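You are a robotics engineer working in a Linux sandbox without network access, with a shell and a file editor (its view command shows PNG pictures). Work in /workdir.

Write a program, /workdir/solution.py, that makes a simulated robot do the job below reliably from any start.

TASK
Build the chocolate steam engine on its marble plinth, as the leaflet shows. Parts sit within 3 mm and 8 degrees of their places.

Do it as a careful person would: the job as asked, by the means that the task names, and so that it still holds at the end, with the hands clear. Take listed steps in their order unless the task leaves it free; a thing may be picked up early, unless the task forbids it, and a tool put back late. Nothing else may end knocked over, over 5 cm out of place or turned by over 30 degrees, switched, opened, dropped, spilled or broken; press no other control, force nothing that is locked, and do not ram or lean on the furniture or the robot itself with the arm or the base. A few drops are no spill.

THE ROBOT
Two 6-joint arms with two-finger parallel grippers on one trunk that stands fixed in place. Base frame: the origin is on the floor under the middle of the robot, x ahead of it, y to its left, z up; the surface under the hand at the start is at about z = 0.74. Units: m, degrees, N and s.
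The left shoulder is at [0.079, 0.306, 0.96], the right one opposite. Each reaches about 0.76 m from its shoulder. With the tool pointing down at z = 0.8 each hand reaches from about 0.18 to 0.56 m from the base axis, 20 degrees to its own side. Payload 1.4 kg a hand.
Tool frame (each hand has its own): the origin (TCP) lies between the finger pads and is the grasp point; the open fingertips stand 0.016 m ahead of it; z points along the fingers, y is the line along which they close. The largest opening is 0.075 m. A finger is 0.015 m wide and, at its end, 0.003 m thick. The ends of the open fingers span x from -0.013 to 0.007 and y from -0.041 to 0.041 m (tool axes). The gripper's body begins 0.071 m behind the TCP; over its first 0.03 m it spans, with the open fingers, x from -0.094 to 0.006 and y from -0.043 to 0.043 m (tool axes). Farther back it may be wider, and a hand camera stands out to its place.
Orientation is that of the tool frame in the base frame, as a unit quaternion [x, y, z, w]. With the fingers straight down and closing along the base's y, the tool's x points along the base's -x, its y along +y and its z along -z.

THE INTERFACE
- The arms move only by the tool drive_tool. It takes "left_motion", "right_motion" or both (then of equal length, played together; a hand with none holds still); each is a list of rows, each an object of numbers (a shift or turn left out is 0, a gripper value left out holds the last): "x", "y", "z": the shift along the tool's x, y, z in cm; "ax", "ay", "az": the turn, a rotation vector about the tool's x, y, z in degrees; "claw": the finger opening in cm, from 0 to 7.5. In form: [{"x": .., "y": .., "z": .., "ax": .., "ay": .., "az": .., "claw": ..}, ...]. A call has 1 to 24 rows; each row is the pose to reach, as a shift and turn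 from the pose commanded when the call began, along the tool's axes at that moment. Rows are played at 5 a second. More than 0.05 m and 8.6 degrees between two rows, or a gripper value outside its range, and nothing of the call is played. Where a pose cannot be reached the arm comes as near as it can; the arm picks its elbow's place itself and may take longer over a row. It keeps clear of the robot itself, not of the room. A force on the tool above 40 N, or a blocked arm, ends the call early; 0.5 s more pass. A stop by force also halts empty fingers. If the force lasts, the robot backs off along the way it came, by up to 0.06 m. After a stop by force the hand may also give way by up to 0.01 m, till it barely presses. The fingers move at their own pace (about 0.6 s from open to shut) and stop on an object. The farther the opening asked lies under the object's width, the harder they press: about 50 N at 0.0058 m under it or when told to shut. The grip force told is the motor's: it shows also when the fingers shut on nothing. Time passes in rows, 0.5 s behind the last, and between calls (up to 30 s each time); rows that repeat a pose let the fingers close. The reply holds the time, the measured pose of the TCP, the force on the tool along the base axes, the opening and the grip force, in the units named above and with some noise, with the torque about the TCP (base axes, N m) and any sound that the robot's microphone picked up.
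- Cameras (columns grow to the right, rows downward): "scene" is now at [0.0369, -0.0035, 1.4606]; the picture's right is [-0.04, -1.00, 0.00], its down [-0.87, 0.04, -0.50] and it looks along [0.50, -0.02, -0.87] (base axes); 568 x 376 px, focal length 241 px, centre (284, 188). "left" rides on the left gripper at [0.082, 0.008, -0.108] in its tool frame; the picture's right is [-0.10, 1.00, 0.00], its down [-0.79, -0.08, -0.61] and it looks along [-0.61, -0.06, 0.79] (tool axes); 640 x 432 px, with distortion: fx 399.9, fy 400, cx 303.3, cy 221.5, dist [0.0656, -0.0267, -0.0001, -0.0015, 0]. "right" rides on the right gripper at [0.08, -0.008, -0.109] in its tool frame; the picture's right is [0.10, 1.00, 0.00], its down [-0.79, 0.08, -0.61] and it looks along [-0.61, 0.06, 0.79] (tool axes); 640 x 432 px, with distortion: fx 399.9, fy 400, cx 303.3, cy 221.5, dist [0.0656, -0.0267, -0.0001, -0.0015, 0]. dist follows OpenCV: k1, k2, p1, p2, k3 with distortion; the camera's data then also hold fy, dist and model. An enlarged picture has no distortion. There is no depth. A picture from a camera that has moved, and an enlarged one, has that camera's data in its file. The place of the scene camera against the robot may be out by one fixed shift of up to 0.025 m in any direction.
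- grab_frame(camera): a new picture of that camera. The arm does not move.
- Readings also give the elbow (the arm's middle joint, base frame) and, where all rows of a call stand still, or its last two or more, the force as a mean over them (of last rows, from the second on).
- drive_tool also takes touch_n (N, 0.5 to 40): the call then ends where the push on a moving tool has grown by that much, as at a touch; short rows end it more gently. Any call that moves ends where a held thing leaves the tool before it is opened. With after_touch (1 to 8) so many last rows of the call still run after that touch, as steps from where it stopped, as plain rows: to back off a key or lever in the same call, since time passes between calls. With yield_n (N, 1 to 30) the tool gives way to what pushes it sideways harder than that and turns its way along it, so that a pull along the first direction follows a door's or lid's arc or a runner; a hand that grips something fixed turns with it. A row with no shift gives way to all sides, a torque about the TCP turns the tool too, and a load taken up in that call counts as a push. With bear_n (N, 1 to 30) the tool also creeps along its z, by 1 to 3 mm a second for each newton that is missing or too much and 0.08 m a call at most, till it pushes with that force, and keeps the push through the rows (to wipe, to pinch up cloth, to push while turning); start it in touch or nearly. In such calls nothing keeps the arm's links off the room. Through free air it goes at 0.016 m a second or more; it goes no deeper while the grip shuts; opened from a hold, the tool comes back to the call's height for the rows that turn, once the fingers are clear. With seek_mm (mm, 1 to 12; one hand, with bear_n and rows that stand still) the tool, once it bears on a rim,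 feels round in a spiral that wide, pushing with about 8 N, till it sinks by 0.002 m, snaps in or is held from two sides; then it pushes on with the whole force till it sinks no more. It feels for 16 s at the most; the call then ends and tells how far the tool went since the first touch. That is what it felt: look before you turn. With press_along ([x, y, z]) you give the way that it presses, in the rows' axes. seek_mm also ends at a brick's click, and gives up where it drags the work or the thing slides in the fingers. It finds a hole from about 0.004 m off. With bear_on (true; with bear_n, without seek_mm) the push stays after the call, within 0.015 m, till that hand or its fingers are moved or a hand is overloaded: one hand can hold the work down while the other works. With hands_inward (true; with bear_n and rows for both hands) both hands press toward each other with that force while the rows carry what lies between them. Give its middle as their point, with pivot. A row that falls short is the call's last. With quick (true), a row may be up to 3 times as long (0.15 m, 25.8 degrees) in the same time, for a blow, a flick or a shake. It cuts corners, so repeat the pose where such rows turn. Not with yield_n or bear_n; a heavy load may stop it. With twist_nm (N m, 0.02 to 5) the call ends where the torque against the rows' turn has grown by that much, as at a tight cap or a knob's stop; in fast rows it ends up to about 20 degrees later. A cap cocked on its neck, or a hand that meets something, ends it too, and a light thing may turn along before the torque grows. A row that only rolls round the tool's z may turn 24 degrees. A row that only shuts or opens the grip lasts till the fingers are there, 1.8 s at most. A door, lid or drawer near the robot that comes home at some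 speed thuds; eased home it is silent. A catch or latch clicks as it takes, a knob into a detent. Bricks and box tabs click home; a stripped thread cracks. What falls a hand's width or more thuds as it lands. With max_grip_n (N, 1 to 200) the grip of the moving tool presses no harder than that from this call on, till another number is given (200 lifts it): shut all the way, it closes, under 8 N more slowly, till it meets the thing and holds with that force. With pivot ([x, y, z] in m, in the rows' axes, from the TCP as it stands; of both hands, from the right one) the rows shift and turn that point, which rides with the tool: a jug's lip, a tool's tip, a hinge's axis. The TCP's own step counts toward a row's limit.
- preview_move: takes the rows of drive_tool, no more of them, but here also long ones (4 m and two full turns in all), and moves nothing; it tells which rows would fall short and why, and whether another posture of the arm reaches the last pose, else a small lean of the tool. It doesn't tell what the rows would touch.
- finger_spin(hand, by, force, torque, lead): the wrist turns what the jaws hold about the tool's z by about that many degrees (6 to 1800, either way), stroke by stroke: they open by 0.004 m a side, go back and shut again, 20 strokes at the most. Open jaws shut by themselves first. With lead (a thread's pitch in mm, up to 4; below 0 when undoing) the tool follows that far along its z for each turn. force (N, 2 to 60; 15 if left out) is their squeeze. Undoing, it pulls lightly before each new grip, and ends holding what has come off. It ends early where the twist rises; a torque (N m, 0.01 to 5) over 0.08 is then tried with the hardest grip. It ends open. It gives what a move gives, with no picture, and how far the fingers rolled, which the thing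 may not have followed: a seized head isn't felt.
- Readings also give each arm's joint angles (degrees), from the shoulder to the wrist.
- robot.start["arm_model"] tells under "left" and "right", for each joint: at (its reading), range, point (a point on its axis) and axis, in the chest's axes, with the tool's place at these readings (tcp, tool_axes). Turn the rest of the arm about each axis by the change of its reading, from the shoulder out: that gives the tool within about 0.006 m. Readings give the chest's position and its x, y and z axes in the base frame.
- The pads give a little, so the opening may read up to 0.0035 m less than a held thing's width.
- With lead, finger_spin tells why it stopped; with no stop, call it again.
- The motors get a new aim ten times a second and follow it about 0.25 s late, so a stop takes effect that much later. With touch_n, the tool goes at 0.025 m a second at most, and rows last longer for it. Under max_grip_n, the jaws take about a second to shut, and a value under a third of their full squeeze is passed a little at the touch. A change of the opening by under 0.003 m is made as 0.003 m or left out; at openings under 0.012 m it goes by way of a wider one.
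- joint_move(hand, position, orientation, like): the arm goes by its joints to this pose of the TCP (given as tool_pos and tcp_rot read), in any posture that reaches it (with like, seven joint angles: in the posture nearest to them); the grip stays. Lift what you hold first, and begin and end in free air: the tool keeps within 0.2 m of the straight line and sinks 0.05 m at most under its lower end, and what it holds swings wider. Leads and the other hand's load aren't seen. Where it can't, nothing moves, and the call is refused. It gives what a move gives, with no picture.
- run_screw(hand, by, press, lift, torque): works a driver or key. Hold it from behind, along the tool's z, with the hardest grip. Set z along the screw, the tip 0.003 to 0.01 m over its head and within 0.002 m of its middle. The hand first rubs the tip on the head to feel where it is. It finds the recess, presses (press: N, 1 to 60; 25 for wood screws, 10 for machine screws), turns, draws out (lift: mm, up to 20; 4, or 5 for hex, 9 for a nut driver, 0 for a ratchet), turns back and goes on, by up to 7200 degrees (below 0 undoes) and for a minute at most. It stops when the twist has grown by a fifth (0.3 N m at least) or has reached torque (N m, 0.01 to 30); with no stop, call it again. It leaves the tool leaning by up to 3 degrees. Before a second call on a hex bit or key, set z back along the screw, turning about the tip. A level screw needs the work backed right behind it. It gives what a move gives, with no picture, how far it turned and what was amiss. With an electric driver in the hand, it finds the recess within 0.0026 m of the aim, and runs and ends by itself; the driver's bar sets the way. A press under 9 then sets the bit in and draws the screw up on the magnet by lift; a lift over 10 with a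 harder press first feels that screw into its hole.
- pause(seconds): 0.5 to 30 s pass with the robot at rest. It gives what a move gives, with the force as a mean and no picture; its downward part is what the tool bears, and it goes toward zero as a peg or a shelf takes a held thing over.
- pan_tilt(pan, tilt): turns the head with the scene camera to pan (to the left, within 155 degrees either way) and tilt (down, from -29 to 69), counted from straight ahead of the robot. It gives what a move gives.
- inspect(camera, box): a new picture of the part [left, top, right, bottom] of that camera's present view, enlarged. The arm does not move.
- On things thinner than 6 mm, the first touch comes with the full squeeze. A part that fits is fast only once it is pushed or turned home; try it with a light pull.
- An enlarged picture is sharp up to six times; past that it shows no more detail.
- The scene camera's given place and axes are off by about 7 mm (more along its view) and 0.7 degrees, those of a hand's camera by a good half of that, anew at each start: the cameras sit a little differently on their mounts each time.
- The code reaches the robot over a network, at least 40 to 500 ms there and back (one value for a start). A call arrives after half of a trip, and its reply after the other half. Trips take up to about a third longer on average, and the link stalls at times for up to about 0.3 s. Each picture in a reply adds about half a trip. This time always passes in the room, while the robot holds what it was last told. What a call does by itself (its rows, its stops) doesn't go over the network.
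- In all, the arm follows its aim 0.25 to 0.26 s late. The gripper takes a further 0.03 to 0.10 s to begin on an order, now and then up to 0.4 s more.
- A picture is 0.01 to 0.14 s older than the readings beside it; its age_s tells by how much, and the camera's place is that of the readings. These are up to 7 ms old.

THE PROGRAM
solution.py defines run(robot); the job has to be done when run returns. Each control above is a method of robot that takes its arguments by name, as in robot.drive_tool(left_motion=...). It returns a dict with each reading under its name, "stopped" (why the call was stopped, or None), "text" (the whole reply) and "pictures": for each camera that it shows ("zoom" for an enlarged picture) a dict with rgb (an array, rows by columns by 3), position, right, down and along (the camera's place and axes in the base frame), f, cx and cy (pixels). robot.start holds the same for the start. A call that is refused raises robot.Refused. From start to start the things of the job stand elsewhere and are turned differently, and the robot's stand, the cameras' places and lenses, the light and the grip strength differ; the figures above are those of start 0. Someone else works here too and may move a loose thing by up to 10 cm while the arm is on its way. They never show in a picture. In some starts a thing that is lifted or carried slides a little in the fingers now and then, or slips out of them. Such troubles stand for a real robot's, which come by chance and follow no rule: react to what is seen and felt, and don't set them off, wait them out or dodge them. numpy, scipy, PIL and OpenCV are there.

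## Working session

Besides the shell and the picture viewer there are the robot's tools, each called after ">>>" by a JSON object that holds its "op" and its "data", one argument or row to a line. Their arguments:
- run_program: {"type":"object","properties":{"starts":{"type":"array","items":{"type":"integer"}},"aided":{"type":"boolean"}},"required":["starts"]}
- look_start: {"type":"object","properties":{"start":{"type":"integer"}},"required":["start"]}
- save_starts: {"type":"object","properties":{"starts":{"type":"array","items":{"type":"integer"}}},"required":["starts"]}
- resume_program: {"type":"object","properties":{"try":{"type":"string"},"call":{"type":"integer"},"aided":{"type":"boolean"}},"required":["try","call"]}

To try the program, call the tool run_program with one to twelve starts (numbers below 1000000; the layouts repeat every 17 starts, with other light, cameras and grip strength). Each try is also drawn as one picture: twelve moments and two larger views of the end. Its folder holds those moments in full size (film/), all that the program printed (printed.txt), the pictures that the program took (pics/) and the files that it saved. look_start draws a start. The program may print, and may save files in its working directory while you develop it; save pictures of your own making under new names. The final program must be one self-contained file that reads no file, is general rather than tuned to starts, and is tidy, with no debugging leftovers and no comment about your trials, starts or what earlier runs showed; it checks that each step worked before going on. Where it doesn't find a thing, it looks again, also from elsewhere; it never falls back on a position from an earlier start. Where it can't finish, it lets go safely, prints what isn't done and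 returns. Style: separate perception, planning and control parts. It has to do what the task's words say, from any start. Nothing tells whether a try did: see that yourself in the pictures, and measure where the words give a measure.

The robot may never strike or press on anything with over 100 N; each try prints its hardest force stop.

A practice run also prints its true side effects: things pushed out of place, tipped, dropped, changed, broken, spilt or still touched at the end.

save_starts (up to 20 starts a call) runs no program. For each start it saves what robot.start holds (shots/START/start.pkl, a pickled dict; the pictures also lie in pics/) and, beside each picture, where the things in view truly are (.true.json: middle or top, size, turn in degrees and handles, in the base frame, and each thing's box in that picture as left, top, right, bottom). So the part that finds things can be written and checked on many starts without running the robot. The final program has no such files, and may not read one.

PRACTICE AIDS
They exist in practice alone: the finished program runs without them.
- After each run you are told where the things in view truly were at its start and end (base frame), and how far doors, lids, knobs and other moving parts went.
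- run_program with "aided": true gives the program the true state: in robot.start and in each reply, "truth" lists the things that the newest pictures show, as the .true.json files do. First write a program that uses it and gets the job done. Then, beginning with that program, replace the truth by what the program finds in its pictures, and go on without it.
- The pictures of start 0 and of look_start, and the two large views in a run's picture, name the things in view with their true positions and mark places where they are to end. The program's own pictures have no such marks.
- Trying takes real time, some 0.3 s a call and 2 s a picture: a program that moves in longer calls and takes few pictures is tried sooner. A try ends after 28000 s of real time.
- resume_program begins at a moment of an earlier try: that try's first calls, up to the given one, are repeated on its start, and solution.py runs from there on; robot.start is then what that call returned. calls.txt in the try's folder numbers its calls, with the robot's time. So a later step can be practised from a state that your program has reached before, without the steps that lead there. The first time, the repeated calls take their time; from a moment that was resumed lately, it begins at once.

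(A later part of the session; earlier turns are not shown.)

```bash
cd /workdir && wc -l src/*.py && cat src/80_task.py
```

```text
    86 src/10_geometry.py
    64 src/20_kinematics.py
   164 src/30_solids.py
   273 src/40_catalogue.py
   178 src/50_pictures.py
   182 src/52_fitting.py
   155 src/54_finding.py
   295 src/56_scene.py
   368 src/60_grasping.py
    88 src/62_paths.py
    70 src/64_sliding.py
   254 src/70_control.py
   499 src/80_task.py
  2676 total


# ======================================================================================
# The job: watching
# ======================================================================================

class Watcher:
    """Keeps the scene, and the arms' models, true to what the cameras see."""

    def __init__(self, scene, head, arms):
        self.scene, self.head, self.arms = scene, head, arms

    def look(self, arm, focus, doubtful=None):
        """Locate the arm, and what it holds, from a picture; gives the view and, if it holds good, the fit."""
        view = arm.view(focus)
        fit = locate_camera(view, self.scene.things, doubtful)
        good = fit and fit.overall_support(fit.edges)[0] > 0.5
        if good:
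            arm.model.learn(view.camera, fit.spread(view.camera))
        if fit:
            fit.undo([t for t in fit.edges if fit.support(t)[0] < 0.5 or t.kind is PLINTH] if good else fit.slots)
        self.scene.reseat()
        if arm.held:
            locate_held(view, arm.held, arm.model.mount, self.scene.things)
        return view, fit if good else None

    def look_at_engine(self, arm, focus):
        """Look, and make sure that the engine stands where it did; gives the view and how many of its edges are in it."""
        view, fit = self.look(arm, focus)
        share, count = (fit or Fit(view, self.scene.things, self.scene.engine(), [], reaches=[1.2 * MM])).overall_support(
            self.scene.engine())
        if share < 0.35 and count > 2 * FEW_EDGES:
            raise SceneChanged("the engine is not where it was")
        return view, count

    def look_past(self, arm, focus):
        """Look at the engine; if the part in the hand hides it, also with that part held to either side."""
        if self.look_at_engine(arm, focus)[1] < 4 * FEW_EDGES:
            start, things = arm.q, self.scene.things
            tools = moved(arm.tool, np.outer(BOTH, 45 * MM * self.scene.first(PLINTH).pose[:3, 1]))
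            goals, room = arm.model.joints(tools)
            for goal in goals[(room > 0) & (clearance(tools, arm.balls(arm.gap), things, 12 * MM) > 10 * MM)]:
                arm.travel(goal, things)
                self.look_at_engine(arm, focus)
            arm.travel(start, things)

    def look_round(self, arm, thing):
        """Views of a part whose pose is in doubt: from where the hand is, and then from other sides."""
        yield self.look(arm, thing.centre, thing)[0]
        things = self.scene.things
        for goal in viewpoints(arm.model, thing.centre, 0.23, things + [TRUNK], 3, 45 * MM, self.scene.without(thing)):
            arm.travel(goal, things, margin=30 * MM)
            yield self.look(arm, thing.centre, thing)[0]

    def identify(self, arm, thing):
        """Look at a loose part with an open mind, till it is plain how it lies; it may also have been moved."""
        others, earlier, seen = self.scene.without(thing), [], False
        for view in self.look_round(arm, thing):
            finder = Finder(view, thing.kind, others)
            merits = finder.candidates([view.project(thing.centre)], rival=thing, most=10) or finder.candidates()
            for guess in merits:
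                merits[guess] *= np.prod([borne_out(old, guess, others) for old in earlier])
            earlier.append(view)
            if merits:
                best, seen = max(merits, key=merits.get), True
                thing.pose = thing.kind.nearest_twin(best.pose, thing.pose)
                thing.spread = resting_spread(thing, 2 * MM, 3 * DEG, tilt=2 * DEG)
                plain = all(alike(guess, best) or merit < 0.8 * merits[best] for guess, merit in merits.items())
                if plain and borne_out(view, best, others) > 0.55:
                    return
            elif not seen and len(earlier) > 1:
                break
        if not seen:
            self.scene.things.remove(thing)
            raise SceneChanged(f"the {thing.kind.name} is not where it was")

    def examine(self, arm, thing):
        """Go and look at a loose part from nearby."""
        things = self.scene.things
        for goal in viewpoints(arm.model, thing.centre, 0.23, things + [TRUNK], 1, 45 * MM, self.scene.without(thing)):
            arm.travel(goal, things, margin=30 * MM)
        self.identify(arm, thing)

    def check_seat(self, arm, thing, seat):
        """Count a part as seated unless the pictures show otherwise; then it is loose again or, if it is gone, missing."""
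        verdicts, seen = [], False
        for view in self.look_round(arm, thing):
            verdict, T = judge_seating(view, thing, self.scene.seat_pose(seat), self.scene.without(thing))
            verdicts.append(verdict)
            if T is not None:
                thing.pose, seen = T, True
            if verdicts.count(True) > verdicts.count(False) or verdicts.count(False) > verdicts.count(True) + 1:
                break
        if verdicts.count(True) >= verdicts.count(False):
            thing.seat, thing.spread = seat, SEATED_SPREAD
            return self.scene.reseat()
        thing.seat, thing.spread = None, level_spread(thing.pose, 2 * MM, 2 * MM, 3 * DEG, 3 * DEG)
        if not seen:
            self.scene.things.remove(thing)
        raise Trouble(f"the {thing.kind.name} doesn't sit in its place")

    def inspect_engine(self, arm):
        """Look the engine over from three sides, and more closely at each part that seems out of place."""
        target, parts = self.scene.first(PLINTH).centre + 50 * MM * Z, self.scene.engine()[1:]
        verdicts = {thing: [] for thing in parts if not self.scene.is_covered(thing)}
        for goal in viewpoints(arm.model, target, 0.28, self.scene.things + [TRUNK], 3, 50 * MM):
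            arm.travel(goal, self.scene.things, margin=40 * MM)
            view, _ = self.look_at_engine(arm, target)
            for thing, said in verdicts.items():
                said.append(judge_seating(view, thing, self.scene.seat_pose(thing.seat), self.scene.without(thing))[0])
        for thing, said in verdicts.items():
            if said.count(False) > said.count(True):
                self.check_seat(arm, thing, thing.seat)

    def follow(self, arm, thing):
        """Refine where a part is that should not have moved; tells whether it is still there."""
        view, fit = self.look(arm, thing.centre)
        share, count = fit.support(thing) if fit and thing in fit.edges else (0, FEW_EDGES)
        if share < 0.5 and count >= FEW_EDGES:
            believed = thing.pose
            share, count = locate_body(view, thing, self.scene.things, [believed], 6 * MM)
            if share < 0.45 or count < FEW_EDGES:
                thing.pose = believed
        return share >= 0.45 or count < FEW_EDGES

    def survey(self):
        """Bring the scene up to date with the scene camera; the arms have to be parked."""
        view = self.head.view()
        if self.scene.first(PLINTH):
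            distance = self.scene.relocate_engine(view)
            for arm in self.arms:
                arm.model.shake(min(distance / 2, 4 * MM))
            self.scene.forget_unseen(view)
        else:
            self.scene.things = []
            self.scene.search(view, FIXTURES, True, 15 * MM)
            if not self.scene.first(PLINTH):
                raise Trouble("the plinth is nowhere to be seen")
            self.scene.level(view)
        self.scene.search(view, FIXTURES + self.not_in_hand(), True)

    def not_in_hand(self):
        return without_each(PARTS, [arm.held.kind for arm in self.arms if arm.held])

    def measure_hand(self, arm):
        """Find how the camera sits on the hand; tells whether it could."""
        if arm.gap < WIDEST - 2 * MM:
            arm.open(WIDEST)
        mount = measure_mount(arm.view(bare=True), arm.gap)
        if mount is not None:
            arm.model.mount, arm.model.mount_measured = mount, True
        return arm.model.mount_measured

    def calibrate(self, arm):
        """Learn the arm's errors by looking at the plinth from several sides."""
        target = self.scene.first(PLINTH).centre
        for goal in viewpoints(arm.model, target, 0.28, self.scene.things + [TRUNK], 3, 70 * MM):
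            arm.travel(goal, self.scene.things, margin=60 * MM)
            if not arm.model.mount_measured:
                self.measure_hand(arm)
            self.look_at_engine(arm, target)

    def sweep(self, arm, kind):
        """Search that arm's half of the table for a part with the hand camera."""
        for x, y in itertools.product((0.35, 0.65), ARM_BASE[arm.side][1] + np.array([-0.2, 0, 0.2])):
            target = np.array([x, y, TABLE_Z])
            for goal in viewpoints(arm.model, target, 0.3, self.scene.things + [TRUNK], 1, 70 * MM):
                arm.travel(goal, self.scene.things, margin=60 * MM)
                self.scene.search(self.look(arm, target)[0], [k for k in self.not_in_hand() if k is kind], True)
            if self.scene.loose(kind):
                return


# ======================================================================================
# The job: building
# ======================================================================================

PRESS_N = 2.5
MOST_TROUBLES, MOST_DETOURS = 16, 8
NUDGES = np.array([(0, 0), (0, 0), (1.8, 0), (-1.8, 0), (0, 1.5), (0, -1.5)]) * MM


class Builder:
    """Builds the engine, part by part, checking each step and starting over on a part where one fails."""

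    def __init__(self, robot):
        rig, self.scene = Rig(robot), Scene()
        self.arms = {side: Arm(rig, side) for side in SIDES}
        self.watcher = Watcher(self.scene, Head(rig), list(self.arms.values()))
        self.active, self.origin = None, None
        self.models = [arm.model for arm in self.arms.values()]
        self.uncalibrated, self.sited, self.inspected = list(self.arms.values()), False, True
        self.failures, self.detours = [], 0

    def use(self, side):
        """Park whichever arm is not that one."""
        for arm in self.arms.values():
            if arm.side != side and np.abs(arm.q - parked(arm.side)).max() > 10 * DEG:
                arm.travel(parked(arm.side), self.scene.things, margin=30 * MM)
        self.active = self.arms.get(side)
        return self.active

    def planner(self, thing):
        seats = [seat for seat in self.scene.open_seats() if seat.kind is thing.kind]
        return TransferPlanner(self.scene, self.models, thing, seats, self.failures, self.active and self.active.side,
                               self.detours)

    def count_detour(self, kind):
        self.detours += 1
        if self.detours > MOST_DETOURS:
            raise Trouble(f"the {kind.name} doesn't get any nearer to its place")

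    # ---- sliding things

    def slide_plinth(self, transfer):
        """Take the bare plinth by a pillar and slide it; everything is then measured anew."""
        arm, plinth = self.use(transfer.side), self.scene.first(PLINTH)
        tool = transfer.taking(plinth)
        arm.travel(arm.model.joints(drawn_back(tool, HOVER))[0], self.scene.things, transfer.grasp.opening)
        for distance in (0.6 * HOVER, 0):
            self.watcher.look_at_engine(arm, tool[:3, 3])
            arm.line(drawn_back(tool, distance), touch_n=GUARD_N)
            arm.settle(drawn_back(tool, distance), 1.5 * MM, 2 * MM)
        try:
            arm.close(PLINTH.grip_n)
            if abs(arm.gap - transfer.grasp.width) < 4 * MM:
                arm.haul(blend(plinth.pose, transfer.goal, OVERSHOOT) @ inv(plinth.pose) @ arm.tool)
        finally:
            plinth.pose = levelled(arm.tool @ inv(transfer.grasp.tool), TABLE_Z)
            arm.open(transfer.grasp.opening)
        arm.line(drawn_back(arm.tool, HOVER))
        self.use(None)
        self.scene.things.remove(plinth)
        self.uncalibrated = list(self.arms.values())
        for model in self.models:
            model.shake(3 * MM)
        self.watcher.survey()

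    def drag(self, arm, thing, tool, pull):
        """Bear on a part with the shut fingertips, and draw it along."""
        planned = thing.centre
        arm.travel(arm.model.joints(moved(tool, LIFT * Z))[0], self.scene.things, 0)
        for height in (10 * MM, 0):
            if not self.watcher.follow(arm, thing):
                raise SceneChanged(f"the {thing.kind.name} has moved")
            arm.line(moved(tool, thing.centre - planned + height * Z), 6 * MM, free=height > 0, touch_n=GUARD_N)
        arm.bear(-PRESS_N)
        arm.line(moved(arm.tool, pull), 4 * MM, free=False)
        arm.rest()
        thing.pose = moved(thing.pose, pull)
        arm.line(moved(arm.tool, LIFT * Z))
        arm.open(WIDEST)
        self.watcher.examine(arm, thing)
        self.count_detour(thing.kind)

    # ---- taking a part

    def choose(self):
        """A loose part of the present step, and the first carry of its way to its seat, or None if it has none."""
        kinds = list(dict.fromkeys(seat.kind for seat in self.scene.open_seats()))
        here = self.active.tool[:3, 3] if self.active else np.zeros(3)
        parts = [t for kind in kinds for t in sorted(self.scene.loose(kind), key=lambda t: np.linalg.norm(t.centre - here))]
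        for thing in parts:
            if transfer := self.planner(thing).plan():
                return thing, transfer
        if parts:
            return parts[self.detours % len(parts)], None
        for kind, side in itertools.product(kinds, SIDES):
            self.watcher.sweep(self.use(side), kind)
            if self.scene.loose(kind):
                return self.choose()
        raise Trouble(f"the {kinds[0].name} is nowhere to be seen")

    def hover_over(self, thing, transfer):
        """Bring a hand over the part, planning anew till what it sees bears the plan out; gives that plan."""
        for attempt in range(5):
            arm, tool = self.use(transfer.side), transfer.taking(thing)
            arm.travel(arm.model.joints(drawn_back(tool, HOVER))[0], self.scene.things, transfer.grasp.opening)
            if attempt == 0 or not self.watcher.follow(arm, thing):
                self.watcher.identify(arm, thing)
            distance, angle = pose_gap(arm.tool, drawn_back(transfer.taking(thing), HOVER))
            if pose_gap(tool, transfer.taking(thing))[1] > 20 * DEG or not self.planner(thing).allows(transfer):
                transfer = self.planner(thing).plan()
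                if transfer is None:
                    break
            elif distance < 12 * MM and angle < 10 * DEG:
                return transfer
        raise Trouble(f"there is no way to take the {thing.kind.name} to its place")

    def close_on(self, arm, thing, transfer):
        """Shut the fingers on the part, the more exactly placed the less they overlap it."""
        tool, leeway = transfer.taking(thing), (1.5 if transfer.grasp.risk < 0.5 else 1) * MM
        arm.settle(tool, leeway, leeway, turn=3 * DEG, tries=4)
        arm.close(thing.kind.grip_n)
        if not -4.5 * MM < arm.gap - transfer.grasp.width < 2.5 * MM:
            self.failures.append((arm.side, tool))
            arm.open(transfer.grasp.opening)
            raise Trouble(f"the fingers have not closed squarely on the {thing.kind.name}")

    def take(self, thing, transfer):
        """Pick a loose part up."""
        transfer = self.hover_over(thing, transfer)
        arm = self.active
        for distance, leeway in ((0.6 * HOVER, 2 * MM), (0, 1 * MM)):
            goal = drawn_back(transfer.taking(thing), distance)
            arm.line(goal, touch_n=GUARD_N)
            arm.settle(goal, leeway, leeway)
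            if not self.watcher.follow(arm, thing):
                raise SceneChanged(f"the {thing.kind.name} has moved")
        self.close_on(arm, thing, transfer)
        self.scene.things.remove(thing)
        self.origin, grip = thing.pose, transfer.grip(thing, arm.tool)
        arm.hold(Held(grip, thing.shape, kind=thing.kind, anchor=grip))
        arm.line(moved(arm.tool, LIFT * Z))
        self.watcher.look(arm, apply(arm.tool, arm.held.centre))

    def fetch(self):
        """Pick the next part up or, if a close look shows that it lies too far out for that, drag it nearer."""
        thing, transfer = self.choose()
        if transfer is None or is_precarious(thing, transfer):
            arm = self.use(min(SIDES, key=lambda side: np.linalg.norm(thing.centre - ARM_BASE[side])))
            self.watcher.examine(arm, thing)
            transfer = self.planner(thing).plan()
            if transfer is None or (is_precarious(thing, transfer) and self.detours < 3):
                if stroke := dragging_stroke(arm.model, thing, self.scene.without(thing)):
                    return self.drag(arm, thing, *stroke)
            if transfer is None:
                raise Trouble(f"the {thing.kind.name} is out of reach")
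        self.take(thing, transfer)

    # ---- leaving a part

    def bring_over(self, arm, goal):
        tool = goal @ inv(arm.held.pose)
        arm.travel(clear_above(arm.model, tool, arm.balls(arm.gap), self.scene.things), self.scene.things)

    def aim(self, arm, goal, height):
        """Hold the part that far over its goal (a function, as it is refined), as nearly as the camera can tell."""
        for _ in range(4):
            tool = moved(goal(), height * Z) @ inv(arm.held.pose)
            if pose_gap(arm.tool, tool)[0] > 4 * MM:
                arm.line(tool, 6 * MM, touch_n=GUARD_N)
                if arm.miss(tool)[0][2] < -7 * MM:
                    raise Trouble(f"something is in the way of the {arm.held.kind.name}")
            arm.settle(tool, 0.7 * MM, 1.5 * MM, arm.held.pose[:3, 3])
            self.watcher.look_at_engine(arm, goal()[:3, 3])
            offset, angle = arm.held.kind.misfit(arm.tool @ arm.held.pose, goal())
            if np.linalg.norm(offset[:2]) < 1.1 * MM and angle < 1.5 * DEG:
                return

    def come_down(self, arm, goal, height):
        """If the part's way down to that far over its goal is narrow, go it slowly and where it is widest."""
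        tool = goal() @ inv(arm.held.pose)
        aside, narrow = way_down(tool, arm.balls(arm.gap), self.scene.things, height)
        if narrow > height + 7 * MM:
            self.aim(arm, lambda: moved(goal(), aside), min(narrow, (arm.tool - tool)[2, 3]))
            if not arm.creep(moved(goal(), aside + height * Z) @ inv(arm.held.pose), arm.held.pose[:3, 3]):
                raise Trouble(f"something is in the way of the {arm.held.kind.name}")

    def sink(self, arm, goal, height):
        """Let the part down till it is that far over its goal, pressing gently if it sticks; tells whether it got there."""
        tool, foot = moved(goal, height * Z) @ inv(arm.held.pose), arm.held.pose[:3, 3]
        arm.line(tool, 3 * MM, free=False, touch_n=GUARD_N)
        if arm.miss(tool, foot)[0][2] < -2 * MM:
            arm.bear(-PRESS_N)
            arm.bear(arm.held.kind.weight_n)
        return arm.miss(tool, foot)[0][2] > -2.3 * MM

    def lower(self, arm, goal, entry):
        """Let the part down past its guides, which begin that far over its goal; tells whether they have caught it."""
        if entry < 7 * MM or self.sink(arm, goal(), entry - 4.5 * MM):
            self.sink(arm, goal(), -0.3 * MM)
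        self.watcher.look_at_engine(arm, goal()[:3, 3])
        offset, angle = arm.held.kind.misfit(arm.tool @ arm.held.pose, goal())
        return np.linalg.norm(offset[:2]) < (2.5 if entry < 5 * MM else 4) * MM and offset[2] < np.clip(entry - 3 * MM, 2.5 * MM, 6 * MM) and angle < 10 * DEG

    def release(self, arm, T):
        """Let go of the part, which is to come to rest at that pose, and draw the hand back; gives the part."""
        thing = Thing(T, arm.held.shape, level_spread(T, 1.5 * MM, 1.5 * MM, 3 * DEG, 3 * DEG), arm.held.kind)
        self.scene.things.append(thing)
        arm.open(arm.gap + SPARE_TO_LEAVE + 1 * MM)
        arm.line(drawn_back(arm.tool, HOVER))
        return thing

    def set_aside(self, arm, goal):
        """Put the part in the hand down on the table, from just over it if the fingers reach lower than it does."""
        self.bring_over(arm, goal)
        boards = [t for t in self.scene.things if t.kind is BOARD]
        room = clearance(goal @ inv(arm.held.pose), hand_balls(arm.gap + SPARE_TO_LEAVE), boards, 1.5 * MM)
        for height, stride in ((20 * MM, 6 * MM), (7 * MM, 6 * MM), (-room, 3 * MM)):
            self.watcher.look(arm, goal[:3, 3])
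            arm.line(moved(goal, height * Z) @ inv(arm.held.pose), stride, free=height > MOST_DROP, touch_n=GUARD_N)
        self.watcher.identify(arm, self.release(arm, goal))

    def fit(self, arm, seat, goal_now):
        """Put the part in the hand into its seat, at that pose or sliding down from it."""
        relative, nudge = inv(self.scene.seat_pose(seat)) @ goal_now, np.zeros(3)
        entry = max(seat.entry * MM - relative[2, 3], 0)

        def goal():
            return moved(self.scene.seat_pose(seat) @ relative, nudge)

        self.bring_over(arm, goal())
        self.watcher.look_past(arm, goal()[:3, 3])
        self.come_down(arm, goal, entry + 4 * MM)
        sight = unit((goal()[:3, 3] - (arm.tool @ arm.model.mount)[:3, 3]) * (1, 1, 0))
        for along, across in NUDGES:
            nudge = along * sight + across * np.cross(Z, sight)
            self.aim(arm, goal, entry + 4 * MM)
            if self.lower(arm, goal, entry):
                return self.watcher.check_seat(arm, self.release(arm, moved(goal(), -relative[2, 3] * Z - nudge)), seat)
            height = (arm.tool @ arm.held.pose)[2, 3] - goal()[2, 3]
            arm.line(moved(arm.tool, max(entry + 4 * MM - height, 3 * MM) * Z), 5 * MM)
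        self.failures.append((arm.side, goal() @ inv(arm.held.pose)))
        raise Trouble(f"the {seat.kind.name} doesn't go into its place")

    def carry(self, arm):
        """Take the part in the hand to its seat or, for another grasp, to a free place on the table."""
        grasp = Grasp(inv(arm.held.pose), arm.gap + 1 * MM, 0.0)
        transfer = self.planner(arm.held).plan((arm.side, grasp))
        if transfer is None:
            self.failures.append((arm.side, self.origin @ grasp.tool))
            self.set_aside(arm, self.origin)
            raise Trouble("the grasp was of no use")
        if transfer.seat:
            self.fit(arm, transfer.seat, transfer.goal)
            self.detours = 0
        else:
            kind = arm.held.kind
            self.set_aside(arm, transfer.goal)
            self.count_detour(kind)

    # ---- the whole job

    def near_engine(self):
        """Whether the working hand is close enough to the parts on the engine to have upset one."""
        seated = [t for t in self.scene.things if t.seat]
        return bool(self.active) and any(np.linalg.norm(t.centre - self.active.tool[:3, 3]) < 0.1 for t in seated)

    def advance(self):
        """Do the next thing that the job needs."""
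        holding = self.active and self.active.held
        if self.uncalibrated:
            self.watcher.calibrate(self.use(self.uncalibrated[0].side))
            self.uncalibrated.pop(0)
        elif not self.sited:
            self.sited = True
            if transfer := better_site(self.scene, self.models):
                self.slide_plinth(transfer)
        elif not self.inspected and not holding:
            self.watcher.inspect_engine(self.use("left" if self.scene.first(PLINTH).centre[1] > 0 else "right"))
            self.inspected = True
        elif holding:
            self.carry(self.active)
            self.inspected = self.inspected and bool(self.scene.open_seats())
        else:
            self.fetch()

    def recover(self, trouble):
        """Get the hand clear after some trouble, and look the table over."""
        arm = self.active
        if arm and arm.tool[2, 3] < TABLE_Z + 0.2:
            arm.line(moved(arm.tool, 25 * MM * Z) if arm.held else drawn_back(arm.tool, 35 * MM))
        if isinstance(trouble, SceneChanged) or not (arm and arm.held):
            self.use(None)
            self.watcher.survey()
            self.active = arm

    def leave_off(self):
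        """Set down what is still in a hand, and get both arms clear."""
        for _ in range(3):
            try:
                if self.active and self.active.held:
                    self.set_aside(self.active, self.origin)
                return self.use(None)
            except Trouble as trouble:
                print(f"Trouble: {trouble}.")

    def build(self):
        for arm in self.arms.values():
            self.watcher.measure_hand(arm)
        pending, troubles = SceneChanged(), 0
        while (self.scene.open_seats() or not self.inspected) and troubles < MOST_TROUBLES:
            try:
                if pending:
                    self.recover(pending)
                    pending = None
                self.advance()
            except Trouble as trouble:
                print(f"Trouble: {trouble}.")
                pending, troubles = trouble, troubles + 1
                self.inspected = self.inspected and not self.near_engine()
        self.leave_off()
        lacking = [seat.kind.name for seat in SEATS if not self.scene.occupant(seat)]
        print(f"Not in place: {', '.join(lacking)}." if lacking else "The engine is built.")


def run(robot):
    Builder(robot).build()
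```

```bash
cd /workdir && cat src/70_control.py
```

```text
# ======================================================================================
# Control: the head and the arms
# ======================================================================================

GUARD_N = 15


class Trouble(Exception):
    """A step has not worked out; the job goes on from a fresh look."""


class SceneChanged(Trouble):
    """Something doesn't lie where it is believed to."""


class Rig:
    """The robot, with its latest readings."""

    def __init__(self, robot):
        self.robot, self.readings = robot, dict(robot.start)

    def call(self, control, **arguments):
        try:
            reply = getattr(self.robot, control)(**arguments)
        except self.robot.Refused as refusal:
            raise Trouble(f"{control} was refused: {refusal}") from refusal
        self.readings.update(reply)
        return reply

    def picture(self, camera, box):
        return self.call("inspect", camera=camera, box=[float(edge) for edge in box])["pictures"]["zoom"]

    def frame_size(self, camera):
        return np.array(self.robot.start["pictures"][camera]["rgb"].shape[1::-1])

    def enlarged(self, camera, pixel, zoom):
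        """A picture of the part of the camera's view round that pixel."""
        size = self.frame_size(camera)
        corner = np.clip(pixel - size / zoom / 2, 0, size - size / zoom)
        return self.picture(camera, [*corner, *(corner + size / zoom)])


class Head:
    """Takes in the whole table with the scene camera."""
    ZOOM, TILT = 3, 56

    def __init__(self, rig):
        self.rig, self.camera = rig, None

    def view(self):
        if self.camera is None:
            self.rig.call("pan_tilt", pan=0, tilt=self.TILT)
        self.rig.call("pause", seconds=0.5)
        whole = self.rig.call("grab_frame", camera="scene")["pictures"]["scene"]
        if self.camera is None:
            self.camera = Body(camera_pose(whole["position"], whole["right"], whole["along"]), None,
                               spread_of(15 * MM, 0.7 * DEG))
        corners = apply(inv(self.camera.pose), [(x, y, TABLE_Z) for x in (0.2, 0.95) for y in (-0.66, 0.76)])
        pixels = corners[:, :2] / corners[:, 2:] * whole["f"] + (whole["cx"], whole["cy"])
        size = self.rig.frame_size("scene")
        low, high, tile = np.maximum(pixels.min(0), 0), np.minimum(pixels.max(0), size), size / self.ZOOM
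        centres = [np.linspace(a + t / 2, b - t / 2, int(np.ceil((b - a) / t))) for a, b, t in zip(low, high, tile)]
        tiles = [self.rig.enlarged("scene", np.array(centre), self.ZOOM) for centre in itertools.product(*centres)]
        rgb, f, centre = stitch(whole, tiles, self.ZOOM)
        return View(rgb, f, centre, self.camera, table_tint(rgb))


class Arm:
    """Moves one arm to true poses, and takes pictures with its camera. held is a part given in the tool frame."""
    ZOOM = 2
    JOINT_LAG = np.array([0.13, 0.35, 0.18, 0.15, 0.19, 0.18]) * DEG
    JOINT_STIFFNESS = np.array([80, 80, 80, 14, 13, 13])
    MOST_BIAS = np.repeat([12 * MM, 3 * DEG], 3)

    def __init__(self, rig, side):
        self.rig, self.side, self.model = rig, side, ArmModel(side)
        self.held, self.held_width, self.load, self.tint = None, 0.0, 0.0, None
        self.command, self.bias, self.bias_doubt = self.reading, np.zeros(6), 0.5

    def _read(self, name):
        return self.rig.readings[f"{self.side}_{name}"]

    @property
    def reading(self):
        return pose(Rotation.from_quat(self._read("tcp_rot")).as_matrix(), self._read("tool_pos"))

    @property
    def q(self):
        return inverse(self.side, self.reading)[0]

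    @property
    def tool(self):
        return self.model.tool(self.q)

    @property
    def gap(self):
        return self._read("finger_gap")

    @property
    def point(self):
        """The point of the tool that matters most."""
        return self.held.centre if self.held else PAD

    def _joints(self, poses):
        return np.array([self.model.nearest_joints(T, self.point) for T in poses])

    def _play(self, commands, opening=None, **options):
        """Play rows to these poses. The robot counts them from its last command, so that is kept track of."""
        pairs = list(zip([self.command, *commands], commands))
        counts = [int(np.max(np.divide(pose_gap(a, b), (48 * MM, 8 * DEG)))) + 1 for a, b in pairs]
        commands = np.vstack([blend(a, b, np.arange(1, n + 1) / n) for (a, b), n in zip(pairs, counts)])
        claw = {} if opening is None else {"claw": 100 * float(opening)}
        for part in np.array_split(commands, -(-len(commands) // 24)):
            steps = pose_step(inv(self.command) @ part) * np.repeat([100, 1 / DEG], 3)
            rows = [dict(zip(("x", "y", "z", "ax", "ay", "az"), step.tolist()), **claw) for step in steps]
            reply = self.rig.call("drive_tool", **{f"{self.side}_motion": rows}, **options)
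            stop = reply["stopped"] or ("as far as the arm can" in reply["text"] and "out of reach")
            self.command, self.bias_doubt = (self.reading, 0.8) if stop else (part[-1], self.bias_doubt)
            if self.held and self.gap < self.held_width - 5 * MM:
                kind, self.held, self.load = self.held.kind, None, 0.0
                raise Trouble(f"the {kind.name} has slipped out of the fingers")
            if stop:
                raise Trouble(f"the {self.side} arm was stopped: {stop}")

    def _sag(self, q):
        """How far the joints give way, at these readings, to each newton that pulls the held part down."""
        nudged = forward(self.side, q[:, None] + 1e-4 * np.eye(7, 6, -1))
        heights = apply(nudged, [self.point])[..., 0, 2]
        return (heights[:, 1:] - heights[:, :1]) / 1e-4 / self.JOINT_STIFFNESS

    def _drive(self, q, opening=None, free=True, **options):
        """Go through rows of joint readings, leading each joint by what friction and load hold it back.

        What is missed at the end of a move in free air is put down, in part, to the last command or the load.
        """
        leads = [np.zeros(6)]
        for step in np.diff([self.q, *q], axis=0):
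            leads.append(np.clip(leads[-1] + step, -self.JOINT_LAG, self.JOINT_LAG))
        led = forward(self.side, q + leads[1:] + self.load * self._sag(q))
        led = inverse(self.side, pose(rot(self.bias[3:]) @ led[:, :3, :3], led[:, :3, 3] + self.bias[:3]))[0]
        self._play(forward(self.side, within_limits(led, 0.3 * DEG)), opening, **options)
        if free:
            wanted, got = forward(self.side, q[-1]), self.reading
            self.bias += self.bias_doubt * np.r_[wanted[:3, 3] - got[:3, 3], rotvec(wanted[:3, :3] @ got[:3, :3].T)]
            self.bias = np.clip(self.bias, -self.MOST_BIAS, self.MOST_BIAS)
            self.bias_doubt = max(self.bias_doubt / (1 + self.bias_doubt), 0.25)

    def _follow(self, q, stride, opening=None, **options):
        """Go through these joint readings by at most stride a row, easing in and out."""
        poses = forward(self.side, q)
        distance, angle = pose_gap(poses[:-1], poses[1:])
        progress = np.r_[0, np.cumsum(np.maximum(distance / stride, angle / (7 * DEG)) + 1e-9)]
        rows = int(np.ceil(progress[-1])) + 2
        weights = np.minimum(np.minimum(np.arange(rows) + 1, rows - np.arange(rows)), 2)
        marks = progress[-1] * np.cumsum(weights) / weights.sum()
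        along = np.stack([np.interp(marks, progress, joint) for joint in q.T], 1)
        for part in np.array_split(along, -(-rows // 23)):
            self._drive(np.vstack([part, part[-1]]), opening, **options)

    def balls(self, opening):
        balls = hand_balls(opening)
        if self.held:
            carried = part_balls(self.held.shape)
            balls = np.vstack([balls, np.column_stack([apply(self.held.pose, carried[:, :3]), carried[:, 3]])])
        return balls

    def travel(self, goal, things, opening=None, margin=18 * MM):
        """Go to the joint readings goal on a way that is clear of the things."""
        goal = within_limits(goal, 1.5 * DEG)
        way = free_way(self.model, self.q, goal, self.balls(max(self.gap, opening or 0)), things + [TRUNK], margin)
        if way is None:
            raise Trouble(f"there is no free way for the {self.side} arm")
        self._follow(way, (30 if self.held else 40) * MM, opening)

    def line(self, goal, stride=10 * MM, **options):
        """Go straight to a true pose."""
        self._follow(np.vstack([self.q, self._joints(blend(self.tool, goal, np.arange(1, 9) / 8))]), stride, **options)

    def miss(self, goal, point=PAD):
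        """How far a point given in the tool frame is from where the goal has it, and the turn that is left."""
        return apply(goal, point) - apply(self.tool, point), pose_gap(self.tool, goal)[1]

    def settle(self, goal, across, up, point=PAD, turn=0.8 * DEG, tries=3):
        """Make up for the joints' friction and sag, till the tool is that near to a true pose; tells whether it is."""
        for attempt in range(tries + 1):
            offset, angle = self.miss(goal, point)
            if np.linalg.norm(offset[:2]) < across and abs(offset[2]) < up and angle < turn:
                return True
            if attempt >= 2 and np.linalg.norm(offset) > 6 * MM:
                raise Trouble(f"the {self.side} arm doesn't get where it should")
            if attempt < tries:
                self._drive(self._joints(blend(self.tool, goal, [0.5, 1]))[[0, 1, 1, 1]])
        return False

    def creep(self, goal, point):
        """Go straight down to a true pose, in steps too short to press hard on anything; tells whether it got there."""
        count = int(pose_gap(self.tool, goal)[0] / (5 * MM)) + 1
        for step in blend(self.tool, goal, np.arange(1, count + 1) / count):
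            self.line(step, 5 * MM, free=False, touch_n=GUARD_N)
            if self.miss(step, point)[0][2] < -3.3 * MM:
                return False
        return True

    def haul(self, goal):
        """Drag what the fingers hold or bear on toward a true pose, and make up for how far it lags."""
        bias = self.bias.copy()
        for _ in range(2):
            self.line(goal, 5 * MM)
        self.bias = bias

    def bear(self, load):
        """Stay in place, pulling the held part straight up with that many newtons; below 0 that presses it down."""
        self.load = load
        self._drive(np.array([self.q] * 4), free=False)

    def hold(self, part):
        """Take note of the part between the shut fingers, and take up its weight."""
        self.held, self.held_width, self.load = part, self.gap, part.kind.weight_n

    def rest(self):
        """Stop pushing, even against the joints' friction, which the fingers shake off as they move."""
        self.load = 0.0
        self._play(np.array([self.reading] * 2))

    def open(self, opening):
        self.held, self.bias_doubt = None, 0.6
        self.rest()
        self._play(np.array([self.command] * 4), min(opening, WIDEST))

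    def close(self, force):
        self.rest()
        self._play(np.array([self.command] * 2), 0, max_grip_n=force)
        self.rig.call("pause", seconds=0.5)
        self.bias_doubt = 0.7

    def view(self, focus=None, bare=False):
        """What the hand camera sees, in finer detail round the focus; bare leaves the hand itself in the picture."""
        self.rig.call("pause", seconds=0.5)
        whole = self.rig.picture(self.side, [0, 0, *self.rig.frame_size(self.side)])
        camera = self.model.camera(self.q)
        local = apply(inv(camera.pose), self.tool[:3, 3] if focus is None else focus)
        pixel = local[:2] / max(local[2], 0.05) * whole["f"] + (whole["cx"], whole["cy"])
        rgb, f, centre = stitch(whole, [self.rig.enlarged(self.side, pixel, self.ZOOM)], self.ZOOM)
        if bare:
            tints = [table_tint(rgb)] + [self.tint] * (self.tint is not None)
            self.tint = max(tints, key=lambda tint: tint[1] - tint[0])
            return View(rgb, f, centre, Body(self.model.mount), self.tint)
        to_camera = inv(self.model.mount)
        riders = [Body(to_camera, shape) for shape in finger_shapes(self.gap)]
        if self.held:
            riders.append(Body(to_camera @ self.held.pose, self.held.shape))
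        return View(rgb, f, centre, camera, self.tint, riders)
```

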